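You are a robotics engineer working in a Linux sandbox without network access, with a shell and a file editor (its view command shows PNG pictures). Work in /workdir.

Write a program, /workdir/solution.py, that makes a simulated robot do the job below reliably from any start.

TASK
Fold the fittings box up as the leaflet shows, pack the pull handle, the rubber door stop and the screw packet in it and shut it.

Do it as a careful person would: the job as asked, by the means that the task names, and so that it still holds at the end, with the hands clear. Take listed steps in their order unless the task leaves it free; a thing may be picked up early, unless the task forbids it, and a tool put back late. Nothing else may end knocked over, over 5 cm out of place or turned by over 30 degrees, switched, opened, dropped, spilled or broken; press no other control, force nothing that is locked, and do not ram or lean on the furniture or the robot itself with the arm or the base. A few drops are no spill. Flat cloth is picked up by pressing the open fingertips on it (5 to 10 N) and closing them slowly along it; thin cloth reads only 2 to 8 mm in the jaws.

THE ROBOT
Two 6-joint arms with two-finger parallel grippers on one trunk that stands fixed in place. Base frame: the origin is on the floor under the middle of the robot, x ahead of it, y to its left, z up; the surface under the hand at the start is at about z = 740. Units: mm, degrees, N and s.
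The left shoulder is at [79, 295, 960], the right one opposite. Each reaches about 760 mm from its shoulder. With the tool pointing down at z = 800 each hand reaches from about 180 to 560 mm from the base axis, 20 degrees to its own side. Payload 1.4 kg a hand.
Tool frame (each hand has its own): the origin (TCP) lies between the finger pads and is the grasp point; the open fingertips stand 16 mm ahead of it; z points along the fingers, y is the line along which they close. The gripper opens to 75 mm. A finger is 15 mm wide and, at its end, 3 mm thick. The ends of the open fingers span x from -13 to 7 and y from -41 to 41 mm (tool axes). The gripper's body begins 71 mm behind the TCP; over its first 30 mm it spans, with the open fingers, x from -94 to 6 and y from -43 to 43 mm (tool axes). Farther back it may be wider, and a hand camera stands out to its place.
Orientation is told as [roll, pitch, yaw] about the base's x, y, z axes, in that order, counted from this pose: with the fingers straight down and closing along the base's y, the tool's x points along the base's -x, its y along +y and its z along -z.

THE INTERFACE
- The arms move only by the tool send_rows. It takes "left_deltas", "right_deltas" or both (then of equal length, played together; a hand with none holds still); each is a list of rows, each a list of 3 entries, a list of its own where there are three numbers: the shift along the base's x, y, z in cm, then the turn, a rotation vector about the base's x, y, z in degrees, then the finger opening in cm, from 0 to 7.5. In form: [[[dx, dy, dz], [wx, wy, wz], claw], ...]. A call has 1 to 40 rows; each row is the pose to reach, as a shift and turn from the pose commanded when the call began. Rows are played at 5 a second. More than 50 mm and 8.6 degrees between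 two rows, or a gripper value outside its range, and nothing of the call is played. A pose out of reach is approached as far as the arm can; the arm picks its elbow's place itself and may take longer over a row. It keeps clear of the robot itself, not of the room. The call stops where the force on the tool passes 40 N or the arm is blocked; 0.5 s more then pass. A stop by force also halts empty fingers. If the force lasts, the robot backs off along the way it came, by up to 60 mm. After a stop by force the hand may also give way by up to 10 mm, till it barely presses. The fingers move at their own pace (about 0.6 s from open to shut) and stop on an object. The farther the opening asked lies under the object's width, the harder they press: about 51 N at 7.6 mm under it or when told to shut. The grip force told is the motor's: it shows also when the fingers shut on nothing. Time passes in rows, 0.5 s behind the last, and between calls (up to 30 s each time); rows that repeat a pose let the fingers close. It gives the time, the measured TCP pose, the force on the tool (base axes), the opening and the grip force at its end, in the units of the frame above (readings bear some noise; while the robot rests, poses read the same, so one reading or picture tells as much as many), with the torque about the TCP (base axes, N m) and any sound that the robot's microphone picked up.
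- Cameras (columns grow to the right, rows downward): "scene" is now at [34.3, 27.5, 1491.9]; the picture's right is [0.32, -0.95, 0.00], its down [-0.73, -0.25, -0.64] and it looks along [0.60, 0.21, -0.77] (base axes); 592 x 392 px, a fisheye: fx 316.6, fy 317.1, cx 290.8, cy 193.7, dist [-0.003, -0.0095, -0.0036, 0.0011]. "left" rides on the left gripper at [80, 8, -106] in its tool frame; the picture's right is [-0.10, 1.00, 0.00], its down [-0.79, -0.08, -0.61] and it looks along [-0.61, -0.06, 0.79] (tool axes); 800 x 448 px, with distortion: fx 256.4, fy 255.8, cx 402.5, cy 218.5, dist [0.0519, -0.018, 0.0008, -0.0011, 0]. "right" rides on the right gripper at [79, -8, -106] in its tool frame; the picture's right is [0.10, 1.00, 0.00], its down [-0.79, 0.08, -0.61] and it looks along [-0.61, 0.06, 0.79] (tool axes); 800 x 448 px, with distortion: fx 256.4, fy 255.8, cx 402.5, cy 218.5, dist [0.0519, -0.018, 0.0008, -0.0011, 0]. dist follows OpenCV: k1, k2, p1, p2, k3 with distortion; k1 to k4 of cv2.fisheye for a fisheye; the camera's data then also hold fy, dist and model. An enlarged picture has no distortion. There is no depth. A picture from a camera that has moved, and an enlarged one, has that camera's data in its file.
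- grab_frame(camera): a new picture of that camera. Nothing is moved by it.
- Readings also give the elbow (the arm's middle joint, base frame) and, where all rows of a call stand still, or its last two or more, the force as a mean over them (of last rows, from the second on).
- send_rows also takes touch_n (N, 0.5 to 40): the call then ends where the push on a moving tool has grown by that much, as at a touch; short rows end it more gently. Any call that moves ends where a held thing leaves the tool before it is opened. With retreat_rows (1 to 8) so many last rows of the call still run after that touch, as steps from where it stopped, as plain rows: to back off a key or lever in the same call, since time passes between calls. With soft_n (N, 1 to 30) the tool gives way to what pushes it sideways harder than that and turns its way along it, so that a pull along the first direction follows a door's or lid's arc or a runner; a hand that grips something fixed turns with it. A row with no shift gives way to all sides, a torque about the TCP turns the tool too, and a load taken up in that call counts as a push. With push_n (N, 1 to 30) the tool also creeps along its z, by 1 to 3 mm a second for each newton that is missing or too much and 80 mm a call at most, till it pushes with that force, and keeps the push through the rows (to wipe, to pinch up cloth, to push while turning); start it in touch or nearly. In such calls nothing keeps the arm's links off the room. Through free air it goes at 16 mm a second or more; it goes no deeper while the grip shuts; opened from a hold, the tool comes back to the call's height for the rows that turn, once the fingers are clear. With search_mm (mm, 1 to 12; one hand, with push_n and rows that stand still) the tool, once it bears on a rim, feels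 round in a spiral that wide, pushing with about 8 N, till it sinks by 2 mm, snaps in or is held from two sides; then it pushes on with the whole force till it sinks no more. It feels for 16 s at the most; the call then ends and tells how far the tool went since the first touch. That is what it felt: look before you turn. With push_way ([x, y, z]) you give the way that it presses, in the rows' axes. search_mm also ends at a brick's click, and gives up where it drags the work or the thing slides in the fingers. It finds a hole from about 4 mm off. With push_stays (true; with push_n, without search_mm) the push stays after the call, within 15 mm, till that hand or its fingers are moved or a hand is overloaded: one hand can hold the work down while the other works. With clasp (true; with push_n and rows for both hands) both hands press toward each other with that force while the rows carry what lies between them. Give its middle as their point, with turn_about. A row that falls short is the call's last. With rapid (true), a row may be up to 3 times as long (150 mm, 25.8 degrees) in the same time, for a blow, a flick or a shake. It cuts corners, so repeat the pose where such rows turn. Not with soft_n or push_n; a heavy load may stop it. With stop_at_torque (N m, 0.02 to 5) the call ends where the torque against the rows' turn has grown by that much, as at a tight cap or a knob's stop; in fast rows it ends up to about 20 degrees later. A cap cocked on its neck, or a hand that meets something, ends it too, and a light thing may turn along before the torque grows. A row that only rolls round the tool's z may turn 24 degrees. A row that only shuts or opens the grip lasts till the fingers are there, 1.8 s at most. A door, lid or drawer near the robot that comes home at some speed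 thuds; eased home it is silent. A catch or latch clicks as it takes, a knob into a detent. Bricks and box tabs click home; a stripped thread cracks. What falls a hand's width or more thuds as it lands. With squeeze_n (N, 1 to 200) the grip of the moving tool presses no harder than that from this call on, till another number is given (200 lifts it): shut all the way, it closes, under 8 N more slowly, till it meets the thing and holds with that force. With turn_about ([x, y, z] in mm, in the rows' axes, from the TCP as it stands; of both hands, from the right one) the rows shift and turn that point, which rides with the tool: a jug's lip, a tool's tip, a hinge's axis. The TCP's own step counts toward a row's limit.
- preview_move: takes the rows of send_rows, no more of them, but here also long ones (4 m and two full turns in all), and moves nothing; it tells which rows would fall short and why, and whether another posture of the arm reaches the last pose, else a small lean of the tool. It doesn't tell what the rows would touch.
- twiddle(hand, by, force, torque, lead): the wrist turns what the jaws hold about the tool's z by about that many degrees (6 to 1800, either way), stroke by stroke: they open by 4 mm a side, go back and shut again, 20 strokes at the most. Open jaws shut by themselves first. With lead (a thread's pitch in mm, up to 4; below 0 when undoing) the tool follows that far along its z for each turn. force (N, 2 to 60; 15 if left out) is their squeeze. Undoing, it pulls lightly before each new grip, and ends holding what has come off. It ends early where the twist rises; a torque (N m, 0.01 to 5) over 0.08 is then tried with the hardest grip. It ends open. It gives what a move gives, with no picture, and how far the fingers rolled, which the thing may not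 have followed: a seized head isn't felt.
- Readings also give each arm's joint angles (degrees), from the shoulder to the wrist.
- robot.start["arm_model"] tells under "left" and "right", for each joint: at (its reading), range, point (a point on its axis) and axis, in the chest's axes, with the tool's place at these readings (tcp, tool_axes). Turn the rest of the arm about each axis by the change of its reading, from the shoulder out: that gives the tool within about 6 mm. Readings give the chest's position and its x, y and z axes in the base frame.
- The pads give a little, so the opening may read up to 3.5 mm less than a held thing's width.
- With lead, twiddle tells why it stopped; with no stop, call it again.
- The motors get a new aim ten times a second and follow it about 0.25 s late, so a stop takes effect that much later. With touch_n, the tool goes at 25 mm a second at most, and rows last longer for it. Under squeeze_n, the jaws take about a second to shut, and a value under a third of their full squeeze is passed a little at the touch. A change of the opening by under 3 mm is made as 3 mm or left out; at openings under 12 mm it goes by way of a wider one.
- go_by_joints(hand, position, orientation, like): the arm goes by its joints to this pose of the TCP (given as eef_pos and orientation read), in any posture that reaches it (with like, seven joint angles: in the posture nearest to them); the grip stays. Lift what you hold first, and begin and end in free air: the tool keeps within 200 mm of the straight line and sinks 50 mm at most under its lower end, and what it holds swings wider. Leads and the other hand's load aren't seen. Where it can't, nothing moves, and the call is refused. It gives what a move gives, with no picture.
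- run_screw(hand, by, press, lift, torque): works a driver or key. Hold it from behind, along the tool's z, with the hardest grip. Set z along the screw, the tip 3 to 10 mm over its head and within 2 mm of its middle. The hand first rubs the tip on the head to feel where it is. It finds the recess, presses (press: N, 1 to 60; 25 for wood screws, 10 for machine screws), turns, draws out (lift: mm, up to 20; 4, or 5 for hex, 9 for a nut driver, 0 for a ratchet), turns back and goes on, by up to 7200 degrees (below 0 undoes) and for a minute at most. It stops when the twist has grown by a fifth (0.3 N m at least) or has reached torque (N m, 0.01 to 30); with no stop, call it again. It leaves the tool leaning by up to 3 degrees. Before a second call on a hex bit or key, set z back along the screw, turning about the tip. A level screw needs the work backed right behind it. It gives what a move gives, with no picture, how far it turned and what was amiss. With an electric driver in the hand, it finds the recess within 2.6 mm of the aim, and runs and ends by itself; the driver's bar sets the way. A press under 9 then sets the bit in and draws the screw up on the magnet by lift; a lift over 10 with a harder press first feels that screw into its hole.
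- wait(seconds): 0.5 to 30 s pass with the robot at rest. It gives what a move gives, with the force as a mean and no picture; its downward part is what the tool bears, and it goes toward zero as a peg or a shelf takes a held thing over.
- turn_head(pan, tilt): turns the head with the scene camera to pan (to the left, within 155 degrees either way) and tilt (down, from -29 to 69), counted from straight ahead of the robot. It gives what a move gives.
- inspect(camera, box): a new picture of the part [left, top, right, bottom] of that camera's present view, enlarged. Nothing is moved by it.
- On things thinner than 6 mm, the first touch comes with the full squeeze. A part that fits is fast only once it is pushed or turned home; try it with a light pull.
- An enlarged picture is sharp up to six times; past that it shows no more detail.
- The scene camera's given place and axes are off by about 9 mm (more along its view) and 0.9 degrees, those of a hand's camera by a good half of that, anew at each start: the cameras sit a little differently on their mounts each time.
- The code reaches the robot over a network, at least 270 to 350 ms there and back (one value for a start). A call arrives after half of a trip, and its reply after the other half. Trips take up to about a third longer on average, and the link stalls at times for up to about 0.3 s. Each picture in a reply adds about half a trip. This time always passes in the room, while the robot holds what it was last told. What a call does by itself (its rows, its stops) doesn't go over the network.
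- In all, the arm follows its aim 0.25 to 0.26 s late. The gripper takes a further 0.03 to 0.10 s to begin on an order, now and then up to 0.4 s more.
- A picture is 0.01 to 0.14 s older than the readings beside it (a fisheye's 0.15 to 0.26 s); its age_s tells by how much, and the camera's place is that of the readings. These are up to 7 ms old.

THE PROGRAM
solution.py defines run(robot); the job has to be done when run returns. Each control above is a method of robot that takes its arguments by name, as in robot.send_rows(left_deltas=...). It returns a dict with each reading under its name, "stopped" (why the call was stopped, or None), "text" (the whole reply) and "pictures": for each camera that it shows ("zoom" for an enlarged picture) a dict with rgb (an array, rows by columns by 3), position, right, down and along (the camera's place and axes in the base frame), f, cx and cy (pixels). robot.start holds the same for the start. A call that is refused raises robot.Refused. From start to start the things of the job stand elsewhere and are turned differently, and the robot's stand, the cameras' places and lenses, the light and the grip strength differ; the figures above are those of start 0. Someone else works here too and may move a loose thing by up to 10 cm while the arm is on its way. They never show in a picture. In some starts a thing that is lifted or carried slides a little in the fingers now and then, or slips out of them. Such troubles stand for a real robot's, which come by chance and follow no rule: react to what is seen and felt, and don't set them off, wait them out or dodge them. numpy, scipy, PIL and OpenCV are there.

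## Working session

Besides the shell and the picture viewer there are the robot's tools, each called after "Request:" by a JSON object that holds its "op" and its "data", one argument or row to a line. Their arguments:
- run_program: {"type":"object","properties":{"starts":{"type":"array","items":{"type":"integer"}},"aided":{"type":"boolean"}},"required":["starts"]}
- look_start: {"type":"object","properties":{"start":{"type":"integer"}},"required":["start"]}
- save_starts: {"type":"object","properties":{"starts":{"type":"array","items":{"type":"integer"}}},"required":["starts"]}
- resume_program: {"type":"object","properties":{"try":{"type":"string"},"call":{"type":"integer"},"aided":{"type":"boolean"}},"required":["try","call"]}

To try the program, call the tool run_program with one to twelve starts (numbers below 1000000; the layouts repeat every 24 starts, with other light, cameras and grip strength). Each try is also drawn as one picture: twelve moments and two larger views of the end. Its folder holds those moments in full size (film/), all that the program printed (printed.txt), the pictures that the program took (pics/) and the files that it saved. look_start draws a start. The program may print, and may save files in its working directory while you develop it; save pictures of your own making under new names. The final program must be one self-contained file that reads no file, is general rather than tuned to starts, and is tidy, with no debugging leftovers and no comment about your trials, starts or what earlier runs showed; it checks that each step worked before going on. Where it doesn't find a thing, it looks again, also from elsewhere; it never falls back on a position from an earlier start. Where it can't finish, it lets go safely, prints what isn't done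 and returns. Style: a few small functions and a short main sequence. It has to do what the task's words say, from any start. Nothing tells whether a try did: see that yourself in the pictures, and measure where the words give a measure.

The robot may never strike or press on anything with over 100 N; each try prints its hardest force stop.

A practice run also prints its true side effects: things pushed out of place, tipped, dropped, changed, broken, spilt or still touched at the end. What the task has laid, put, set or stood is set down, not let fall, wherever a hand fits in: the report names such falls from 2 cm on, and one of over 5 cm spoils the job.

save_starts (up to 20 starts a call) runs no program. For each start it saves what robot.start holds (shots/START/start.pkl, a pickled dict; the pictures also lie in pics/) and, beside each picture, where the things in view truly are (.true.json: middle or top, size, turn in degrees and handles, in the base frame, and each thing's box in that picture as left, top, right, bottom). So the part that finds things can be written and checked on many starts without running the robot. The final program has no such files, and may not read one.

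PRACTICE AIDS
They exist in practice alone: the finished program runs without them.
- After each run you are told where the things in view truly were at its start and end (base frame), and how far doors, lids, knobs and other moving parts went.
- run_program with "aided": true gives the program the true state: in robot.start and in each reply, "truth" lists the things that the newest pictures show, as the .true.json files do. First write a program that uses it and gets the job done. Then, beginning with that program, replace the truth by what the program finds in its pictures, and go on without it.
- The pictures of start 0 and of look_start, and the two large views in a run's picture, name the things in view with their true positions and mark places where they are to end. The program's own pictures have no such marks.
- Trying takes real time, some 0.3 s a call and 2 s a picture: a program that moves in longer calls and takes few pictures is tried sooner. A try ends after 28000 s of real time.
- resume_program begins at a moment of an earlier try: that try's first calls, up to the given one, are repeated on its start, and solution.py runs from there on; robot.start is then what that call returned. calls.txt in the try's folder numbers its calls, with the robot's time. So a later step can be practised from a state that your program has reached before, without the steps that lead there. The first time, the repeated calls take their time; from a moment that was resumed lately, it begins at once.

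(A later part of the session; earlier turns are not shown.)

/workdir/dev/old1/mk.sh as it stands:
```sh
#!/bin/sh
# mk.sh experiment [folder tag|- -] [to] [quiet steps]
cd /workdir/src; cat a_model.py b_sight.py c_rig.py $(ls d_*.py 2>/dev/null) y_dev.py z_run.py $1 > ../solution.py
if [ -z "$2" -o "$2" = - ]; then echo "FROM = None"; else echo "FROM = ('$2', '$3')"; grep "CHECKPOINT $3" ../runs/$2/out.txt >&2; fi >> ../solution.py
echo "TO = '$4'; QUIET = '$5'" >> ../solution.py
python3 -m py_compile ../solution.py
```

```bash
cd /workdir && cat src/b_sight.py; cat src/y_dev.py src/z_run.py mk.sh final.sh seg.sh ord.sh ends.py mont.py ed.py
```

```text
# ---------------------------------------------------------------- seeing

SURE = 1e-4


def project(camera, points):
    """Pixels of points given in the base frame."""
    ray = (np.atleast_2d(points) - camera["position"]) @ np.array([camera[k] for k in ("right", "down", "along")]).T
    x, y = (ray[:, :2] / np.maximum(ray[:, 2:], 0.3 * np.linalg.norm(ray, axis=1, keepdims=True))).T
    r2, k = x * x + y * y + 1e-12, camera.get("dist")
    if camera.get("model") == "fisheye":
        t = np.arctan(np.sqrt(r2))
        scale = t * np.polyval([*k[::-1], 1], t * t) / np.sqrt(r2)
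        x, y = x * scale, y * scale
    elif k is not None:
        r2 = np.minimum(r2, 3.5)
        scale = 1 + k[0] * r2 + k[1] * r2**2 + k[4] * r2**3
        x, y = (x * scale + 2 * k[2] * x * y + k[3] * (r2 + 2 * x * x),
                y * scale + 2 * k[3] * x * y + k[2] * (r2 + 2 * y * y))
    return np.c_[camera["cx"] + camera["f"] * x, camera["cy"] + camera.get("fy", camera["f"]) * y]


def shift_for(camera, point, pixels, freedom):
    """The least shift of a point, free by so much along each axis, that moves its picture by these pixels."""
    shift, goal = np.zeros(3), project(camera, point) + pixels
    for _ in range(3):
        here = project(camera, point + shift)
        slopes = project(camera, point + shift + np.eye(3)) - here
        shift += np.diag(freedom) @ slopes @ np.linalg.solve(slopes.T * freedom @ slopes, (goal - here)[0])
    return shift


def sample(image, pixels):
    return map_coordinates(image, [pixels[..., 1], pixels[..., 0]], order=1, mode="nearest")


def tones(rgb):
    """How brown each pixel is, and how much it looks like an edge and like the fluting in a cut edge."""
    smooth = cv2.GaussianBlur(rgb.astype(np.float32), (0, 0), 0.7)
    brown, light = smooth[..., 0] - smooth[..., 2], np.log(smooth.mean(2) + 10)
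    slope = np.array([np.gradient(light / 0.04), np.gradient(brown / 6)])[:, ::-1]
    fluting = np.sqrt(abs(cv2.cornerMinEigenVal(light, 3))) / 0.03
    return {"brown": brown, "slope": slope, "fluting": cv2.GaussianBlur(np.tanh(fluting), (0, 0), 1)}


def in_picture(shot, pixels):
    return (pixels > 4).all(1) & (pixels < np.array(shot["rgb"].shape[1::-1]) - 5).all(1)


def likeness(name, rgb):
    """High where the colour is that of the thing: bright grey, black, yellow or blue."""
    red, green, blue = np.log(np.moveaxis(rgb, -1, 0).astype(np.float32) + 10)
    return {HANDLE: 1.5 * np.maximum(4, blue - 2 * np.maximum(0, abs(red - blue) - 0.2)),
            STOP: -0.6 * np.maximum(red, blue),
            PACKET: 0.7 * np.tanh(np.maximum(0, green - blue - 2 * abs(red - green)) / 0.3),
            DRIVER.name: 0.7 * np.tanh(np.maximum(0, blue - red - 0.4) / 0.4)}[name]


def rises(image):
    """For each of 24 directions, how clearly the image rises that way at each pixel, from 0 to 1."""
    down, right = np.gradient(cv2.GaussianBlur(image, (0, 0), 1.3))
    steep = np.hypot(down, right)
    ways = np.radians(np.arange(0, 360, 15, dtype=np.float32))[:, None, None]
    return np.maximum(0, np.cos(ways - np.arctan2(down, right)))**4 * steep / np.hypot(steep, 0.04)


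def outline_match(camera, edges, thing, place, reach, power=1):
    """How well the picture's edges match a thing's outline, for each shift by up to reach pixels.

    With a power under 1, short sides and missing sides weigh more."""
    size, matches, weights = (2 * reach + 1,) * 2, [], []
    for corners, sign in thing.parts:
        hull = cv2.convexHull(np.float32(project(camera, laid_at(place, corners))))[:, 0]
        for start, side in zip(hull, np.roll(hull, -1, 0) - hull):
            way = round(np.degrees(np.arctan2(sign * side[0], -sign * side[1])) / 15) % 24
            steps = max(1, int(np.hypot(*side)**0.5))
            spots = [(start + side * (k + 0.5) / steps).tolist() for k in range(steps)]
            matches.append(abs(sum(cv2.getRectSubPix(edges[way], size, spot) for spot in spots))**power)
            weights.append(steps**power)
    return thing.odds * (sum(matches) / sum(weights))**(1 / power)


def distance_from(mask):
    return cv2.distanceTransform((~mask).astype(np.uint8), cv2.DIST_L2, 5)


def bare_table(rgb, seed):
    """The smooth, evenly coloured part of a plan that hangs together with the seed."""
    tone = cv2.GaussianBlur(np.log(rgb + 20), (0, 0), 0.7)
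    rough = np.linalg.norm(np.gradient(tone, axis=(0, 1)), axis=0).max(2)
    colour = tone - tone.mean(2, keepdims=True)
    plain = rough < 0.02 + 2.5 * np.nanmedian(rough[seed])
    plain &= np.ptp(colour - np.nanmedian(colour[seed], 0), axis=2) < 0.2
    labels = cv2.connectedComponents(cv2.morphologyEx(plain.astype(np.uint8), cv2.MORPH_OPEN, np.ones((5, 5))))[1]
    seeded = labels[seed & (labels > 0)]
    return np.isin(labels, np.nonzero(np.bincount(seeded) > 0.15 * len(seeded)))


def dark_tip(brown, near):
    """The upper end of a finger that stands against card near this pixel."""
    x, y = (near - 45).astype(int)
    patch = cv2.resize(brown[y:y + 90, x:x + 90], None, fx=5, fy=5, interpolation=cv2.INTER_CUBIC)
    labels = cv2.connectedComponents((patch < 0.55 * np.percentile(patch, 80)).astype(np.uint8))[1]
    rows, columns = np.nonzero(labels == 1 + np.bincount(labels[-1], minlength=2)[1:].argmax())
    if not len(rows) or rows.min() < 5 or np.ptp(columns[rows < rows.min() + 30]) > 90:
        raise Failed("a hand's camera does not see its fingertips against the card")
    return np.array([columns[rows < rows.min() + 8].mean(), rows.min()]) / 5 - 0.4 + [x, y]


class Belief:
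    """A Kalman filter over the box's place and folds and the errors of the arms and cameras."""

    def __init__(self, place, mirror, brink=0):
        doubts = {"place": [15, 15, 3], "folds": [SURE] * len(CREASES),
                  "scene mount": [7, 7, 12, 0.8, 0.8, 0.8], "scene shake": [0.3] * 3 + [0.03] * 3}
        for hand in SIDE:
            doubts.update({hand + " mount": [4, 4, 8, 0.4, 0.4, 0.4], hand + " shake": [1.2] * 3 + [0.2] * 3,
                           hand + " offset": [1, 1.5, 1, 2, 2, 2], hand + " sag": [0.1] * 6,
                           hand + " play": [0.15] * 6})
        ends = np.cumsum([len(d) for d in doubts.values()])
        self.part = {name: np.arange(end - len(d), end) for (name, d), end in zip(doubts.items(), ends)}
        self.prior = np.concatenate(list(doubts.values()))
        self.x, self.spread, self.mirror = np.zeros(ends[-1]), np.diag(self.prior**2), mirror
        self.x[self.part["place"]], self.brink = place, brink

    def get(self, name):
        return self.x[self.part[name]]

    def frame(self):
        """The box's origin and axes in the base frame; left-handed when the lid lies to the right."""
        x, y, yaw = self.get("place")
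        return np.array([x, y, TABLE]), turn(yaw * Z) * [1, self.mirror, 1]

    def angles(self):
        return dict(zip(CREASES, self.get("folds")))

    def reset(self, index, value, doubt):
        self.x[index] = value
        self.spread[index, :] = self.spread[:, index] = 0
        self.spread[index, index] = np.square(doubt)

    def set_folds(self, angles):
        for name, angle in angles.items():
            self.x[self.part["folds"][CREASES.index(name)]] = angle

    def fix_robot(self):
        """From here on pictures tell only of the box."""
        for name, index in self.part.items():
            if name.split()[-1] not in ("place", "shake"):
                self.reset(index, self.x[index], SURE)

    def joint_error(self, hand, q, ways):
        load = weight_torques(hand, q)
        slack = np.where(abs(load) > 0.1, np.sign(load), -ways)
        return self.get(hand + " offset") + self.get(hand + " sag") * load + self.get(hand + " play") * slack

    def camera(self, shot):
        """The shot with its camera where it truly was."""
        name, position, frame = shot["name"], shot["position"], np.eye(3)
        mount, shake = self.get(name + " mount"), self.get(name + " shake")
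        position = position + mount[:3] @ shot["axes"]
        if name in SIDE:
            q, ways = shot["joints"][name]
            told, told_frame = tool_pose(name, q)
            tcp, true_frame = tool_pose(name, q + self.joint_error(name, q, ways))
            frame = turn(shake[3:]) @ true_frame @ told_frame.T
            position = tcp + shake[:3] + frame @ (position - told)
            shot = {**shot, "tcp": tcp + shake[:3], "tool": frame @ told_frame}
        frame = frame @ turn(mount[3:] @ shot["axes"])
        return {**shot, "position": position, **{k: frame @ shot[k] for k in ("right", "down", "along")}}

    def rim(self, flat, panels=RIM_PANEL):
        """Points of the flat blank, folded, in box axes."""
        return on_panels(fold(self.angles()), flat, panels)

    def to_base(self, points):
        origin, axes = self.frame()
        return origin + np.asarray(points) @ axes.T

    def to_box(self, points):
        origin, axes = self.frame()
        return (points - origin) @ axes

    def pixels(self, shot, points):
        return project(self.camera(shot), self.to_base(points))

    def hidden(self, shot, points):
        """Which points lie behind an arm."""
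        balls = []
        for hand, (q, ways) in shot["joints"].items():
            joints, _, frame = chain(hand, q + self.joint_error(hand, q, ways))
            parts = [(-t * 0.3, s * (shot["gaps"][hand] / 2 + t * 0.1), 14 - t, 7 + t * 0.35)
                     for t in range(0, 81, 10) for s in (1, -1)]
            if hand != shot["name"]:
                parts += [(-44, 0, -100, 65), (40, 0, -120, 30), (85, 0, -110, 40)]
                balls += [(a + (b - a) * t, 55) for a, b in zip(joints[:4], joints[1:5]) for t in np.linspace(0, 1, 6)]
            balls += [(joints[-1] + frame @ part[:3], part[3]) for part in parts]
        eye = self.camera(shot)["position"]
        middles, radii = (np.array(a) for a in zip(*balls))
        rays, middles = self.to_base(points) - eye, middles - eye
        along = unit(rays) @ middles.T
        nearest = np.clip(along, 0, np.linalg.norm(rays, axis=1, keepdims=True))
        return (nearest * (nearest - 2 * along) + (middles**2).sum(1) < radii**2).any(1)

    def plan(self, shot, middle, half, step, height):
        """The picture laid on a level plane (NaN where unseen; rows run along x), and each cell's place."""
        offsets = np.arange(-half, half + step / 2, step)
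        places = np.dstack(np.broadcast_arrays(middle[0] + offsets[:, None], middle[1] + offsets, TABLE + height))
        points = self.to_box(places.reshape(-1, 3))
        pixels = self.pixels(shot, points)
        rgb = np.stack([sample(shot["rgb"][..., k].astype(np.float32), pixels) for k in range(3)], -1)
        rgb[~in_picture(shot, pixels) | self.hidden(shot, points)] = np.nan
        return rgb.reshape(places.shape), places

    def brown_plan(self, shot, step):
        """1 where the plan is as brown as card and -1 where it is as grey as the table; and each cell's place."""
        rgb, places = self.plan(shot, (420, 0), 560, step, 0)
        brown = rgb[..., 0] - rgb[..., 2]
        return np.nan_to_num(np.clip((brown - np.nanpercentile(brown, 25)) / 30 - 1, -1, 1)), places

    def search_brink(self, shot):
        """The x where the table comes into view; short of it lies the robot's base, or floor that looks like card."""
        brown, places = self.brown_plan(shot, 4)
        rows = places[np.percentile(brown[:, 30:-30], 30, axis=1) > -0.4, 0, 0]
        return rows[rows < 340].max(initial=185)

    def search_box(self, shot, yaws, step=4):
        """How well and at which place the box's outline, as it is folded, best fits the brown of a picture."""
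        eye, placed, matches = self.camera(shot)["position"], fold(self.angles()), []
        brown, places = self.brown_plan(shot, step)
        for yaw in yaws:
            shape = np.zeros((181, 181), np.float32)
            for name, (frame, shift) in placed.items():
                corners = (np.insert(PANELS[name][3], 2, 0, 1) @ frame.T + shift) * [1, self.mirror, 1] @ turn(yaw * Z).T
                corners += (self.frame()[0] + corners - eye) * corners[:, 2:] / (eye[2] - TABLE - corners[:, 2:])
                cv2.fillPoly(shape, [np.int32(corners[:, 1::-1] / step + 90.5)], 1)
            kernel = 1.05 * shape - cv2.GaussianBlur(shape, (0, 0), 5)
            score = cv2.filter2D(brown, -1, kernel / abs(kernel).sum(), borderType=cv2.BORDER_CONSTANT)
            matches.append((score.max(), [*places.reshape(-1, 3)[score.argmax(), :2], yaw]))
        return max(matches)

    def search_things(self, shot, spots, things):
        """Near each spot, the best match of each of these things."""
        camera, matches = self.camera(shot), []
        edges = {name: rises(likeness(name, shot["rgb"])) for name in {thing.name for thing in things}}
        for spot, thing in product(spots[in_picture(shot, project(camera, spots))], things):
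            reach, best = int(55 * abs(project(camera, spot + np.array([X, Y])) - project(camera, spot)).max()), []
            power = 0.5 if thing.name == HANDLE else 1
            for yaw in range(0, 180, 180 if thing.size[0] == thing.size[1] else 400 // thing.size[0]):
                match = outline_match(camera, edges[thing.name], thing, (*spot[:2], yaw), reach, power)
                _, score, _, peak = cv2.minMaxLoc(match)
                best.append((score, peak, yaw))
            score, peak, yaw = max(best)
            x, y, _ = spot + shift_for(camera, spot, np.subtract(peak, reach), (1, 1, 0))
            matches.append(thing._replace(score=score, place=np.array([x, y, yaw])))
        return matches

    def check_thing(self, shot, thing, shift):
        """How well a picture from close by shows the thing near this shift from its place, and the shift it shows."""
        camera, edges = self.camera(shot), rises(likeness(thing.name, shot["rgb"]))
        middle = laid_at(thing.place, 0.7 * thing.size[2] * Z)
        for reach in (45, 10):
            moved = {**camera, "position": camera["position"] - shift}
            _, score, _, peak = cv2.minMaxLoc(outline_match(moved, edges, thing, thing.place, reach))
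            shift = shift + shift_for(moved, middle, np.subtract(peak, reach), (1, 1, 0.25))
        return score, shift

    def evidence(self, shot, angles):
        """How far the picture shows edges where the panels would have theirs at these folds."""
        camera, placed = self.camera(shot), fold({**self.angles(), **angles})
        eye, use = self.to_box(camera["position"]), rim_of(angles) & RIM_FREE
        points, ahead, outer = (on_panels(placed, RIM_POINT[use] + step, RIM_PANEL[use])
                                for step in (0, np.cross(RIM_OUT[use], Z), RIM_OUT[use]))
        spot = project(camera, self.to_base(points))
        along = project(camera, self.to_base(ahead)) - spot
        seen = in_picture(shot, spot) & ~self.hidden(shot, points) & (panel_seen(placed, eye, points, 8) < 0)
< truncated lines 277-325 >
...s = self.x.copy(), np.linalg.inv(self.spread)
        for reach in reaches:
            left = self.solve(start, firmness, [self.slopes(s, self.edges(s, reach)) for s in shots], reach / 5)
        return (abs(left) < 2.5).sum() / max(20, sum(shot["sought"] for shot in shots))

    def solve(self, start, firmness, terms, scale):
        misfit, slopes = (np.concatenate(a) for a in zip(*terms))
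        step = np.zeros(len(start))
        for easing in (4, 2, 1, 1, 1):
            weighted = slopes.T / (1 + ((misfit + slopes @ step) / (scale * easing))**2)
            self.spread = np.linalg.inv(firmness + weighted @ slopes)
            step = self.spread @ (firmness @ (start - self.x) - weighted @ misfit)
        self.x += step
        return misfit + slopes @ step

    def slopes(self, shot, misfit):
        here = misfit()
        slopes = np.zeros((len(here), len(self.x)))
        for name, index in self.part.items():
            if len(here) and name.split()[0] in ("place", shot["name"]) and self.spread[index[0], index[0]] > 2 * SURE**2:
                for i in index:
                    self.x[i] += 0.01
                    slopes[:, i] = (misfit() - here) / 0.01
                    self.x[i] -= 0.01
        return here, slopes


# ---- development hooks
import sys, os, pickle, time, builtins, json
np.set_printoptions(suppress=True, precision=1, linewidth=220)
_out = None
def print(*a):
    global _out
    _out = _out or open('out.txt', 'w'); _out.write(' '.join(map(str, a)) + '\n'); _out.flush()
def startno(): return int(os.getcwd().split('start')[-1].split('_')[0])
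class Tap:
    def __init__(s, robot, n=0): s._r = robot; s.n = n; s.start = robot.start; s.Refused = robot.Refused; s.T = {}; s.fresh = {}; s.fresh_sd = 0
    def __getattr__(s, name):
        def call(**kw):
            r = getattr(s._r, name)(**kw); s.n += 1
            if name in ('grab_frame', 'inspect') and r.get('truth'):
                s.fresh = {t['name']: t for t in r['truth']}; s.T.update(s.fresh)
            for t in r.get('truth') or []:
                if t['name'].endswith('screwdriver'):
                    now = np.array([*t['centre'], t.get('yaw', 0), t.get('tilt', 0)], float)
                    if abs(now - s.fresh_sd).max() > .5: print('DRIVER', s.n, name, now.round().astype(int).tolist()); s.fresh_sd = now
            if name in ('send_rows', 'go_by_joints'):
                extra = [l for l in r['text'].split('\n') if not l.startswith(('t:', 'left_', 'right_', 'chest', 'head', 'truth', 'stops so far')) and 'joints allow' not in l]
                if extra or r['stopped']: print('NOTE', s.n, [e[:260] for e in extra])
            return r
        return call
def true_name(n, mirror):
    n = n.replace('far', 'right' if mirror > 0 else 'left').replace('near', 'left' if mirror > 0 else 'right').replace('wing', 'lid wing')
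    return 'fittings box ' + {'front': 'front wall', 'top': 'wall top', 'inner': 'inner wall', 'back': 'back wall', 'flap': 'lid flap'}.get(n, n)
def short(n): return ''.join(w[0] for w in n.split()) if ' ' in n else n
def true_place(T, mirror):
    b = T['fittings box']; yaw = (b['yaw'] + 90) % 180 - 90
    return np.array([*b['centre'][:2], yaw])
def true_angles(T, mirror): return {n: T[true_name(n, mirror)]['now'] for n in CREASES if true_name(n, mirror) in T}
_allowed = allowed; _warn = [0]
def allowed(hand, q):
    c = _allowed(hand, q); s = RIG and RIG[0]
    if s and sys._getframe(1).f_code.co_name == 'move' and abs(c - q).max() > .5 and _warn[0] != s.robot.n: _warn[0] = s.robot.n; print('CLIP', s.robot.n + 1, hand, q)
    return c
_S = np.array([[0, 0, 7, 3, 4], [0, -12, -5, -43, 19], [0, -96, 15, -72, 10], [0, -88, -54, -89, 14], [0, -11, 13, -81, 16], [0, -18, -19, -89, 8], [0, -38, -3, -127, 6], [0, 85, -2, -117, 9], [0, 32, 4, -119, 2], [1, 2, -8, -25, 39], [1, 30, -3, -4, 28], [1, -65, -11, 1, 29], [2, -2, 7, 0, 65], [2, -1, 2, -60, 33], [2, 0, 0, -130, 35]], float)
def clearance(qs):
    C = []
    for h, sg in SIDE.items():
        q = qs[h]; g = (q[6] if len(q) > 6 else RIG[0].last[h][GAP]) / 2
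        S = np.r_[_S, [[0, x, s * (g + y), z, r] for s in (1, -1) for x, y, z, r in ((3, 2, 12, 4), (0, 8, -15, 9), (-8, 15, -52, 16), (-50, 10, -55, 12))]]
        p, a, R = chain(h, q); f = S[:, 0].astype(int)
        Rs = np.array([R, turn(q[0] * Z) @ turn(sum(q[1:4]) * Y), turn(q[0] * Z) @ turn(sum(q[1:3]) * Y)])
        C.append(p[[-1, 4, 3]][f] + np.einsum('kij,kj->ki', Rs[f], S[:, 1:4] * [1, sg, 1]))
    return (np.linalg.norm(C[0][:, None] - C[1], axis=2) - S[:, 4][:, None] - S[:, 4]).min()
_play = Rig.play
def play(s, rows, options):
    c = min(clearance({**s.command, **r}) for r in rows)
    if c < 25: print('CLOSE', s.robot.n + 1, round(c))
    return _play(s, rows, options)
Rig.play = play
_move = Rig.move
def move(s, ways, *a, **kw):
    r = _move(s, ways, *a, **kw)
    for h in ways:
        k = s.last[h]; F = np.array(s.reply[h + '_force']) @ s.belief.frame()[1]
        pickle.dump((s.robot.n, h, s.aim[h], s.command[h], read_joints(s.reply, h), s.ways[h], k, r), open('moves.pkl', 'ab'))
        if VERBOSE[0]: print(f"{s.robot.n} {h[0]} at={k[AT].round()} o={k[3:6].round()+0} d={(s.where(h) - k[AT]).round()+0} f={k[FORCE].round()+0} F={0-F.round()} g={s.gap(h):.0f}".replace('. ', ' ').replace('.]', ']').replace('  ', ' ').replace('  ', ' ').replace('[ ', '').replace('[', '').replace(']', ''))
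    return r
Rig.move = move; VERBOSE = [1]
_shoot = Rig.shoot
def shoot(s, name, *a, **kw):
    shot = _shoot(s, name, *a, **kw); os.makedirs('shots', exist_ok=True)
    pickle.dump({**{k: v for k, v in shot.items() if k not in ('brown', 'rgb', 'slope', 'fluting')}, 'png': cv2.imencode('.png', shot['rgb'])[1], 'T': s.robot.fresh, 'n': s.robot.n, 'x': s.belief.x.copy(), 'mirror': s.belief.mirror, 'args': a}, open(f'shots/{s.robot.n:03d}.pkl', 'wb'))
    return shot
Rig.shoot = shoot
TOLD = {}
def tell(rig, tag=''):
    T = rig.robot.fresh; m = rig.belief.mirror
    N = {short(n): a for n, a in true_angles(T, m).items()}
    if 'fittings box' in T: N.update(zip(('x', 'y', 'yaw', 'tilt'), [*true_place(T, m), T['fittings box']['tilt']]))
    N = {n: a for n, a in N.items() if abs(a - TOLD.get(n, 0)) > 1.6}; TOLD.update(N)
    print('   T', rig.robot.n, ' '.join(f'{n}={a:.0f}' for n, a in N.items()), tag)
def peek(rig, cam):
    if PEEK[0]: rig.shoot(cam); tell(rig)
PEEK = [0]
_look = look
def look(rig, *choices):
    B = rig.belief; names = [n for c in choices for n in c[0]]
    try: shot = _look(rig, *choices)
    except Failed as e:
        print('LOOKFAIL', e)
        raise
    pickle.dump((rig.robot.n, choices), open('looks.pkl', 'ab'))
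    T = rig.robot.fresh; A = true_angles(T, B.mirror)
    tag = '| saw ' + ' '.join(f'{short(n)}={rig.angle(n):.0f}' + (f'({A[n]:.0f})' if abs(A.get(n, rig.angle(n)) - rig.angle(n)) > 3 else '') for n in names) + f' fit {SHARE[-1]:.2f}'
    tell(rig, tag + (f" err {B.get('place') - true_place(T, B.mirror)}" if 'fittings box' in T else f" at {B.get('place')}"))
    if ADOPT:
        B.set_folds({n: A[n] for n in names if n in A})
        if 'front' in names and A.get('front', 0) > 84 and A.get('top', 0) + A.get('inner', 99) > 165: B.set_folds(LOCKED)
    return shot
_update = Belief.update; SHARE = []
def update(s, *a): SHARE.append(_update(s, *a)); return SHARE[-1]
Belief.update = update
_check = Belief.check_thing; RIG = []; SCORES = []; _trust = Table.trust
def trust(s, t): r = _trust(s, t); SCORES.append(t._replace(score=t.score * r)); return r
def pose_no(t): return [w.parts is t.parts for w in WAYS_TO_LIE].index(True) % 3
def check_thing(s, *a):
    r = _check(s, *a)
    if RIG: print('   near', f'{r[0]:.2f}', r[1].round())
    return r
Table.trust = trust; Belief.check_thing = check_thing
_find = find_things; FOUND = {}
def find_things(rig, *a):
    SCORES.clear(); f = _find(rig, *a); T = rig.robot.T; o = []
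    for t in f:
        n, p = t.name, t.place
        if np.linalg.norm(p[:2] - FOUND.get(n, 0)) > 4:
            o.append(f"{n[:4]}{pose_no(t) or ''} {p.round().astype(int).tolist()} {t.score:.2f}/{max(m.score for m in SCORES if m.name == n and np.linalg.norm((m.place - p)[:2]) > 70):.2f}".replace(', ', ',') + (f" e{np.linalg.norm(p[:2] - T[n]['centre'][:2]):.0f}" + f" t{T[n]['tilt']}" * (T[n]['tilt'] > 10) if n in T else ''))
        FOUND[n] = p[:2]
    if o: print('   found', rig.robot.n, *o)
    return f
_pick = pick_up
def pick_up(rig, table, grips):
    g = _pick(rig, table, grips)
    print('PICK', rig.robot.n, grips[0].thing.name[:4], g and f'c{g.cost:.0f} p{g.pitch} g{rig.gap(g.hand):.0f}'); return g
def save(rig, tag):
    d = {k: v for k, v in rig.__dict__.items() if k not in ('robot', 'reply', 'belief')}
    pickle.dump((d, rig.belief.__dict__, rig.robot.n), open(f'ck_{tag}.pkl', 'wb')); print('CHECKPOINT', tag, rig.robot.n, f"t={rig.reply['t']:.0f}")
def restore(robot, folder, tag):
    d, b, n = pickle.load(open(f'/workdir/runs/{folder}_start{startno()}/ck_{tag}.pkl', 'rb'))
    rig = Rig(Tap(robot, n)); rig.__dict__.update(d); rig.belief = Belief([0, 0, 0], 1); new = rig.belief
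    if len(b['x']) < len(new.x):
        k = np.delete(np.arange(len(new.x)), 3); new.x[k] = b['x']; new.spread[np.ix_(k, k)] = b['spread']; new.mirror, new.brink = b['mirror'], b.get('brink', 0)
    else: new.__dict__.update(b)
    return rig
class Failed(Exception):
    def __init__(s, m): super().__init__(m); print('FAILED', RIG and RIG[0].robot.n, m, np.round(SHARE[-8:], 2).tolist() if 'agree' in m else '')
def restore_at(robot, folder, n):
    import glob
    d = f'/workdir/runs/{folder}_start{startno()}'
    tag = max((pickle.load(open(f, 'rb'))[2], f.split('ck_')[1][:-4]) for f in glob.glob(d + '/ck_*.pkl') if pickle.load(open(f, 'rb'))[2] <= n)[1]
    rig = restore(robot, folder, tag); rig.robot.n = n; f = open(d + '/moves.pkl', 'rb'); rig.later = []
    try:
        while 1:
            k, h, aim, cmd, _, ways, last, _ = pickle.load(f)
            if k <= n: rig.aim[h], rig.command[h], rig.ways[h], rig.last[h] = aim, cmd, ways, last
            else: rig.later.append((k, h, last))
    except EOFError: pass
    s = max(f for f in glob.glob(d + '/shots/*.pkl') if int(f[-7:-4]) <= n); rig.belief.x = pickle.load(open(s, 'rb'))['x']
    RIG[:] = [rig]; return rig
def see(rig, cam, name):
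    rig.shoot(cam); t = rig.robot.fresh.get(name)
    print('  THING', rig.robot.n, t and (np.round(t['centre']).tolist(), t['yaw'], t['tilt']), [(rig.gap(h), rig.reply[h + '_gripper_force']) for h in SIDE])
def run(robot):
    steps = [calibrate] + STEPS; names = [f.__name__ for f in steps]
    if FROM is None: rig = Rig(Tap(robot))
    else: rig = restore(robot, *FROM); steps = steps[names.index(FROM[1]) + 1:]
    RIG[:] = [rig]
    for f in steps:
        VERBOSE[0] = 1; PEEK[0] = PEEKS == 'all' or f.__name__ in PEEKS.split()
        try: attempt(rig, f, TRIES)
        except Failed as e: print('GAVE UP', e); break
        if f is calibrate: print('shares', np.round(SHARE, 2).tolist(), rig.belief.get('place') - true_place(rig.robot.T, 1) if rig.robot.T else '', rig.driver)
        save(rig, f.__name__)
        if f.__name__ == TO: return
    hands_aside(rig)
#!/bin/sh
# [PEEK="steps"|all] [ADOPT=1] [TRIES=n] [EXP=file] mk.sh [folder tag|- -] [to]
cd /workdir/src; cat [a-z]_*.py $EXP > ../solution.py
if [ -z "$1" -o "$1" = - ]; then echo "FROM = None"; else echo "FROM = ('$1', '$2')"; grep "CHECKPOINT $2" ../runs/$1_*/out.txt >&2; fi >> ../solution.py
echo "TO = '$3'; PEEKS = '$PEEK'; ADOPT = ${ADOPT:-0}; TRIES = ${TRIES:-3}" >> ../solution.py
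python3 -m py_compile ../solution.py
#!/bin/sh
cd /workdir; python3 - <<'P'
import glob,re
parts=[open(f).read().strip('\n') for f in sorted(glob.glob('src/[a-x]_*.py'))]
s='\n\n\n'.join(parts)+'\n'
s=re.sub(r'^ *peek\(.*\)\n','',s,flags=re.M)
open('solution.py','w').write(s)
P
python3 -m py_compile solution.py; wc -l solution.py; grep -n "peek\|print(\|open(\|truth" solution.py
#!/bin/sh
# seg.sh run from to
awk -v a=$2 -v b=$3 '{n=($1=="T"||$1=="NOTE"||$1=="CLIP"||$1=="CLOSE")?$2:$1} n+0>=a&&n+0<=b' /workdir/runs/$1/out.txt | sed -E 's/ err \[.*//; s/ f=0 0 0//' | cut -c1-130; echo
#!/bin/sh
cd /workdir; for d in runs/$1_*; do echo "== $d $(grep -hE '^(FAILED|GAVE|LOOKFAIL)' $d/out.txt | tr '\n' ';') $(grep CHECKPOINT $d/out.txt | tail -1) $(tail -2 $d/printed.txt)"; sed -n '/CHECKPOINT fold_front /,/CHECKPOINT fold_wings_and_flap/p' $d/out.txt | grep -E '^(   T|NOTE|CLOSE|CHECK|CLIP)' | sed -E 's/ err \[.*//; s/^ +T //; s/CHECKPOINT/@/; s/\| saw +/|/; s/ fit / /' | cut -c1-150 | tr '\n' ';'; echo; done
"""ends.py run... : for each try, the program's own picture after packing and its last one"""
import glob,sys,cv2,numpy as np,json
from PIL import Image
ims=[]
for d in sorted(sum((glob.glob(f'runs/{r}_start*') for r in sys.argv[1:]),[])):
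    Z=sorted(glob.glob(d+'/pics/*_zoom.png')); print(d[5:],open(d+'/printed.txt').read()[-300:].strip() or '-',end='; ')
    for f in Z[-2:]:
        im=np.array(Image.open(f).convert('RGB')); c=json.load(open(f[:-3]+'json')); b=im[...,0].astype(int)-im[...,2]
        P=lambda p:(lambda r:np.array([c['cx']+c['f']*r@c['right']/(r@c['along']),c['cy']+c['f']*r@c['down']/(r@c['along'])]))(np.subtract(p,c['position']))
        m=-1 if int(d.split('start')[1])%24 in (2,3,4,10,13,15,16,18,21) else 1
        x,y=P((400,-85*m,765)); h=int(c['f']*150/850)
        t=cv2.resize(cv2.getRectSubPix(im,(2*h,2*h),(float(x),float(y))),(230,230),interpolation=cv2.INTER_AREA); cv2.putText(t,d.split('start')[1],(3,16),0,.55,(255,255,0),2); ims.append(t)
ims+=[ims[0]*0]*(-len(ims)%6)
Image.fromarray(np.vstack([np.hstack(ims[k:k+6]) for k in range(0,len(ims),6)])).save('m.png')
import sys
from PIL import Image, ImageDraw
def mont(files,out,cols=3,w=592):
    ims=[Image.open(f).convert('RGB') for f in files]
    ims=[i.resize((w,int(i.height*w/i.width)),Image.LANCZOS) for i in ims]
    h=max(i.height for i in ims); rows=(len(ims)+cols-1)//cols
    M=Image.new('RGB',(w*cols,h*rows))
    for k,i in enumerate(ims):
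        ImageDraw.Draw(i).text((4,4),files[k].split('/')[-1],fill=(255,0,0))
        M.paste(i,(k%cols*w,k//cols*h))
    M.save(out)
if __name__=='__main__':
    mont(sys.argv[3:],'m.png',int(sys.argv[1]),int(sys.argv[2]))
def sub(f,*pairs):
    f=f if '/' in f or f.endswith('.py') else __import__('glob').glob(f'/workdir/src/{f}_*.py')[0]
    s=open(f).read()
    for a,b in zip(pairs[::2],pairs[1::2]):
        assert a in s,(f,a); s=s.replace(a,b)
    open(f,'w').write(s)
def put(f,text):
    """replace (or append) top-level defs / methods by name"""
    import re,glob
    f=glob.glob(f'/workdir/src/{f}_*.py')[0]; s=open(f).read(); text=text.strip('\n')
    ind=re.match(' *',text)[0]; name=re.match(r' *((def|class) \w+)',text)[1]
    m=re.search(rf'^{ind}{name}\b.*?(?=\n+ {{0,{len(ind)}}}\S|\n*\Z)',s,re.S|re.M); assert m,name
    open(f,'w').write(s[:m.start()]+text+s[m.end():])
```

```bash
cd /workdir && for s in 312 314 319 320; do echo == $s; ls runs/104_start$s; cat runs/104_start$s/printed.txt; ls runs/104_start$s/pics | grep png | tr '\n' ' '; echo; done; diff dev/src_e/f_fold.py src/f_fold.py; diff dev/src_e/g_shut.py src/g_shut.py
```

```text
== 312
calls.txt
film
film.png
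pics
printed.txt
solution.py
Not done from 'fold_sides' on: a panel's edge could not be lifted
000_left.png 000_right.png 000_scene.png 004_scene.png 005_zoom.png 009_left.png 010_right.png 013_left.png 014_right.png 017_left.png 018_right.png 020_left.png 022_right.png 025_left.png 026_right.png 029_left.png 030_right.png 033_zoom.png 034_zoom.png 035_scene.png 036_zoom.png 037_zoom.png 043_left.png 045_left.png 050_zoom.png 051_scene.png 052_zoom.png 053_zoom.png 059_right.png 061_right.png 073_zoom.png 074_scene.png 075_zoom.png 076_zoom.png 080_right.png 083_right.png 094_zoom.png 095_scene.png 096_zoom.png 097_zoom.png 098_scene.png 104_zoom.png 110_zoom.png 114_zoom.png 138_zoom.png 166_zoom.png 170_zoom.png 197_zoom.png 201_zoom.png 
== 314
calls.txt
film
film.png
pics
printed.txt
solution.py
Not done from 'fold_front' on: the front wall's tabs are not in their slots
000_left.png 000_right.png 000_scene.png 004_scene.png 005_zoom.png 009_left.png 010_right.png 013_left.png 014_right.png 017_left.png 018_right.png 021_left.png 022_right.png 025_left.png 026_right.png 029_left.png 030_right.png 033_zoom.png 034_zoom.png 035_scene.png 036_zoom.png 037_zoom.png 043_right.png 045_right.png 057_zoom.png 058_scene.png 059_zoom.png 060_zoom.png 062_scene.png 068_zoom.png 075_zoom.png 082_zoom.png 085_zoom.png 110_zoom.png 117_zoom.png 121_zoom.png 144_zoom.png 148_zoom.png 149_zoom.png 160_zoom.png 161_zoom.png 171_zoom.png 176_zoom.png 177_zoom.png 187_zoom.png 188_zoom.png 198_zoom.png 203_zoom.png 215_zoom.png 224_zoom.png 243_zoom.png 246_zoom.png 250_zoom.png 263_zoom.png 267_zoom.png 270_zoom.png 289_zoom.png 
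== 319
calls.txt
film
film.png
pics
printed.txt
solution.py
Not done from 'shut' on: the lid is not shut
000_left.png 000_right.png 000_scene.png 004_scene.png 005_zoom.png 009_left.png 010_right.png 013_left.png 014_right.png 017_left.png 018_right.png 021_left.png 022_right.png 025_left.png 026_right.png 029_left.png 030_right.png 033_zoom.png 034_zoom.png 035_scene.png 036_zoom.png 037_zoom.png 043_left.png 045_left.png 059_zoom.png 060_scene.png 061_zoom.png 062_zoom.png 064_scene.png 071_zoom.png 077_zoom.png 084_zoom.png 087_zoom.png 117_zoom.png 139_zoom.png 143_zoom.png 145_zoom.png 155_zoom.png 156_zoom.png 167_zoom.png 171_zoom.png 172_zoom.png 183_zoom.png 184_zoom.png 194_zoom.png 198_zoom.png 211_zoom.png 221_zoom.png 233_zoom.png 241_zoom.png 256_zoom.png 262_zoom.png 267_zoom.png 288_zoom.png 304_zoom.png 311_zoom.png 316_zoom.png 319_zoom.png 326_zoom.png 329_zoom.png 330_scene.png 331_zoom.png 332_zoom.png 335_left.png 337_left.png 340_zoom.png 341_scene.png 342_zoom.png 343_zoom.png 346_left.png 348_left.png 358_zoom.png 359_scene.png 360_zoom.png 361_zoom.png 364_left.png 366_left.png 376_zoom.png 377_scene.png 378_zoom.png 379_zoom.png 382_right.png 384_right.png 393_zoom.png 394_scene.png 395_zoom.png 396_zoom.png 399_right.png 401_right.png 410_zoom.png 411_scene.png 412_zoom.png 413_zoom.png 416_zoom.png 436_zoom.png 438_zoom.png 441_zoom.png 461_zoom.png 463_zoom.png 469_zoom.png 474_zoom.png 477_zoom.png 497_zoom.png 
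== 320
calls.txt
film
film.png
pics
printed.txt
solution.py
Not done from 'shut' on: the box is not to be seen in the shape it should have
000_left.png 000_right.png 000_scene.png 004_scene.png 005_zoom.png 009_left.png 010_right.png 013_left.png 014_right.png 017_left.png 018_right.png 020_left.png 022_right.png 025_left.png 026_right.png 029_left.png 030_right.png 033_zoom.png 034_zoom.png 035_scene.png 036_zoom.png 037_zoom.png 043_left.png 045_left.png 057_zoom.png 059_scene.png 060_zoom.png 061_zoom.png 063_scene.png 070_zoom.png 076_zoom.png 080_zoom.png 111_zoom.png 134_zoom.png 139_zoom.png 140_zoom.png 150_zoom.png 151_zoom.png 162_zoom.png 167_zoom.png 168_zoom.png 178_zoom.png 179_zoom.png 189_zoom.png 194_zoom.png 206_zoom.png 216_zoom.png 241_zoom.png 244_zoom.png 248_zoom.png 259_zoom.png 267_zoom.png 282_zoom.png 289_zoom.png 293_zoom.png 313_zoom.png 329_zoom.png 335_zoom.png 340_zoom.png 344_zoom.png 350_zoom.png 353_zoom.png 354_scene.png 355_zoom.png 356_zoom.png 359_left.png 361_left.png 372_zoom.png 373_scene.png 374_zoom.png 375_zoom.png 378_left.png 380_left.png 390_zoom.png 391_scene.png 392_zoom.png 393_zoom.png 396_right.png 398_right.png 407_zoom.png 408_scene.png 409_zoom.png 410_zoom.png 413_zoom.png 433_zoom.png 435_zoom.png 438_zoom.png 458_zoom.png 461_scene.png 462_zoom.png 463_zoom.png 464_scene.png 465_zoom.png 
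3,8d2
< def on_panel(name, flat, angles):
<     """Where a point of the flat blank lies at these folds, and its panel's axes."""
<     frame, shift = fold(angles)[name]
<     return frame @ flat + shift, frame
< 
< 
97c91
< def fold_panel(rig, hand, name, edge, head, lean, peak, force, least):
---
> def fold_panel(rig, hand, name, edge, head, lean, peak, force, least, curled=False):
103c97
<         if rig.angle(name) < 32:
---
>         if rig.angle(name) < 32 and not curled:
116c110
<         fold_panel(rig, front, name, (u, -50), 270, (0, lean), peak=145, force=7, least=68)
---
>         fold_panel(rig, front, name, (u, -50), 270, (0, lean), peak=151, force=7, least=70)
225c219
<     for _ in range(4):
---
>     for _ in range(7):
282,295d275
< def fold_wings(rig):
<     front, back = rig.hands()
<     for name, u in (("far wing", 138), ("near wing", -138)):
<         hold(rig, front, (-15, 136), 25, edge=u)
<         fold_panel(rig, back, name, (u, 228), 90, (0, -20), peak=168, force=8, least=84)
< 
< 
< def fold_flap(rig):
<     """The flap is only half folded: its spring against the front wall is what keeps the lid shut."""
<     front, back = rig.hands()
<     hold(rig, front, (-15, -12), 32)
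<     fold_panel(rig, back, "flap", (-15, 310), 180, (0, 0), peak=93, force=3, least=40)
< 
< 
297,301c277,286
<     """Takes the standing flap and draws the lid and the back wall up by it, so that a finger fits under them."""
<     flap = max(rig.angle("flap"), 50)
<     path = [key(on_panel("flap", [-30, 292, 1.5], {"back": a, "lid": -max(0, a - 40) / 2, "flap": flap})[0],
<                 *rolled(180, (10, 0), Y, min(a, 20 + a / 2) + flap - 90)) for a in np.linspace(lid_slope(rig), 64, 9)]
<     rig.move({hand: [key(path[0][AT] + 50 * turn(flap * X) @ Y, path[0][HEAD], path[0][LEAN], 40, 0), path[0]]})
---
>     """Curls the flap's edge, takes it and draws the lid and the back wall up by it, so that a finger fits under them."""
>     if rig.angle("flap") < 32:
>         start_fold(rig, hand, (-15, 310), Y, 41.5, 180, (0, 0))
>         rig.belief.set_folds({"flap": 22})
>     path = [key(on_panel("flap", [-30, 292, 1.5], {"back": a, "lid": -max(0, a - 40) / 2, "flap": 50})[0],
>                 *rolled(180, (10, 0), Y, min(a, 20 + a / 2) - 40), force=a / 25 * turn(a * X) @ Y)
>             for a in np.linspace(0, 64, 9)]
>     rig.move({hand: [key(path[0][AT] + (0, 30, 40), path[0][HEAD], path[0][LEAN], 56, 0), key(path[0][AT] + 14 * Y)]})
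>     peek(rig, hand)
>     rig.move({hand: path[:1]}, 14)
302a288
>     peek(rig, hand)
307c293
<     rig.move({hand: [key(path[3][AT] + (0, 5, 40)), key(path[3][AT] + (0, 90, 30))]})
---
>     rig.move({hand: [key(path[3][AT] + (0, 40, 15)), key(path[3][AT] + (0, 90, 30))]})
342a329,347
> def hold_on_back(rig, hand, edge=0):
>     """Rocks the box onto its back wall, whose fold stays as it is, and pins the lid to the table."""
>     place_box(rig, edge)
>     if hand not in rig.pinning():
>         rock(rig, hand, "back", 142, 22)
>         look(rig, sweep("base", 10, 56, 24))
> 
> 
> def fold_wings_and_flap(rig):
>     """The flap is only half folded: its spring against the front wall is what keeps the lid shut."""
>     front, back = rig.hands()
>     for name, u in (("far wing", 138), ("near wing", -138)):
>         hold_on_back(rig, front, u)
>         fold_panel(rig, back, name, (u, 229), 90, (0, -20), peak=168, force=8, least=84)
>     fold_panel(rig, back, "flap", (-15, 310), 180, (0, -10), peak=95, force=3, least=40, curled=True)
>     make_way(rig, front)
>     look(rig, OPEN)
>     if lid_slope(rig) < 33:
>         raise_back(rig)
```

```bash
cd /workdir && PEEK="fold_sides fold_front fold_wings_and_flap shut" ./mk.sh && tail -3 solution.py
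```

```text
    hands_aside(rig)
FROM = None
TO = ''; PEEKS = 'fold_sides fold_front fold_wings_and_flap shut'; ADOPT = 0; TRIES = 3
```

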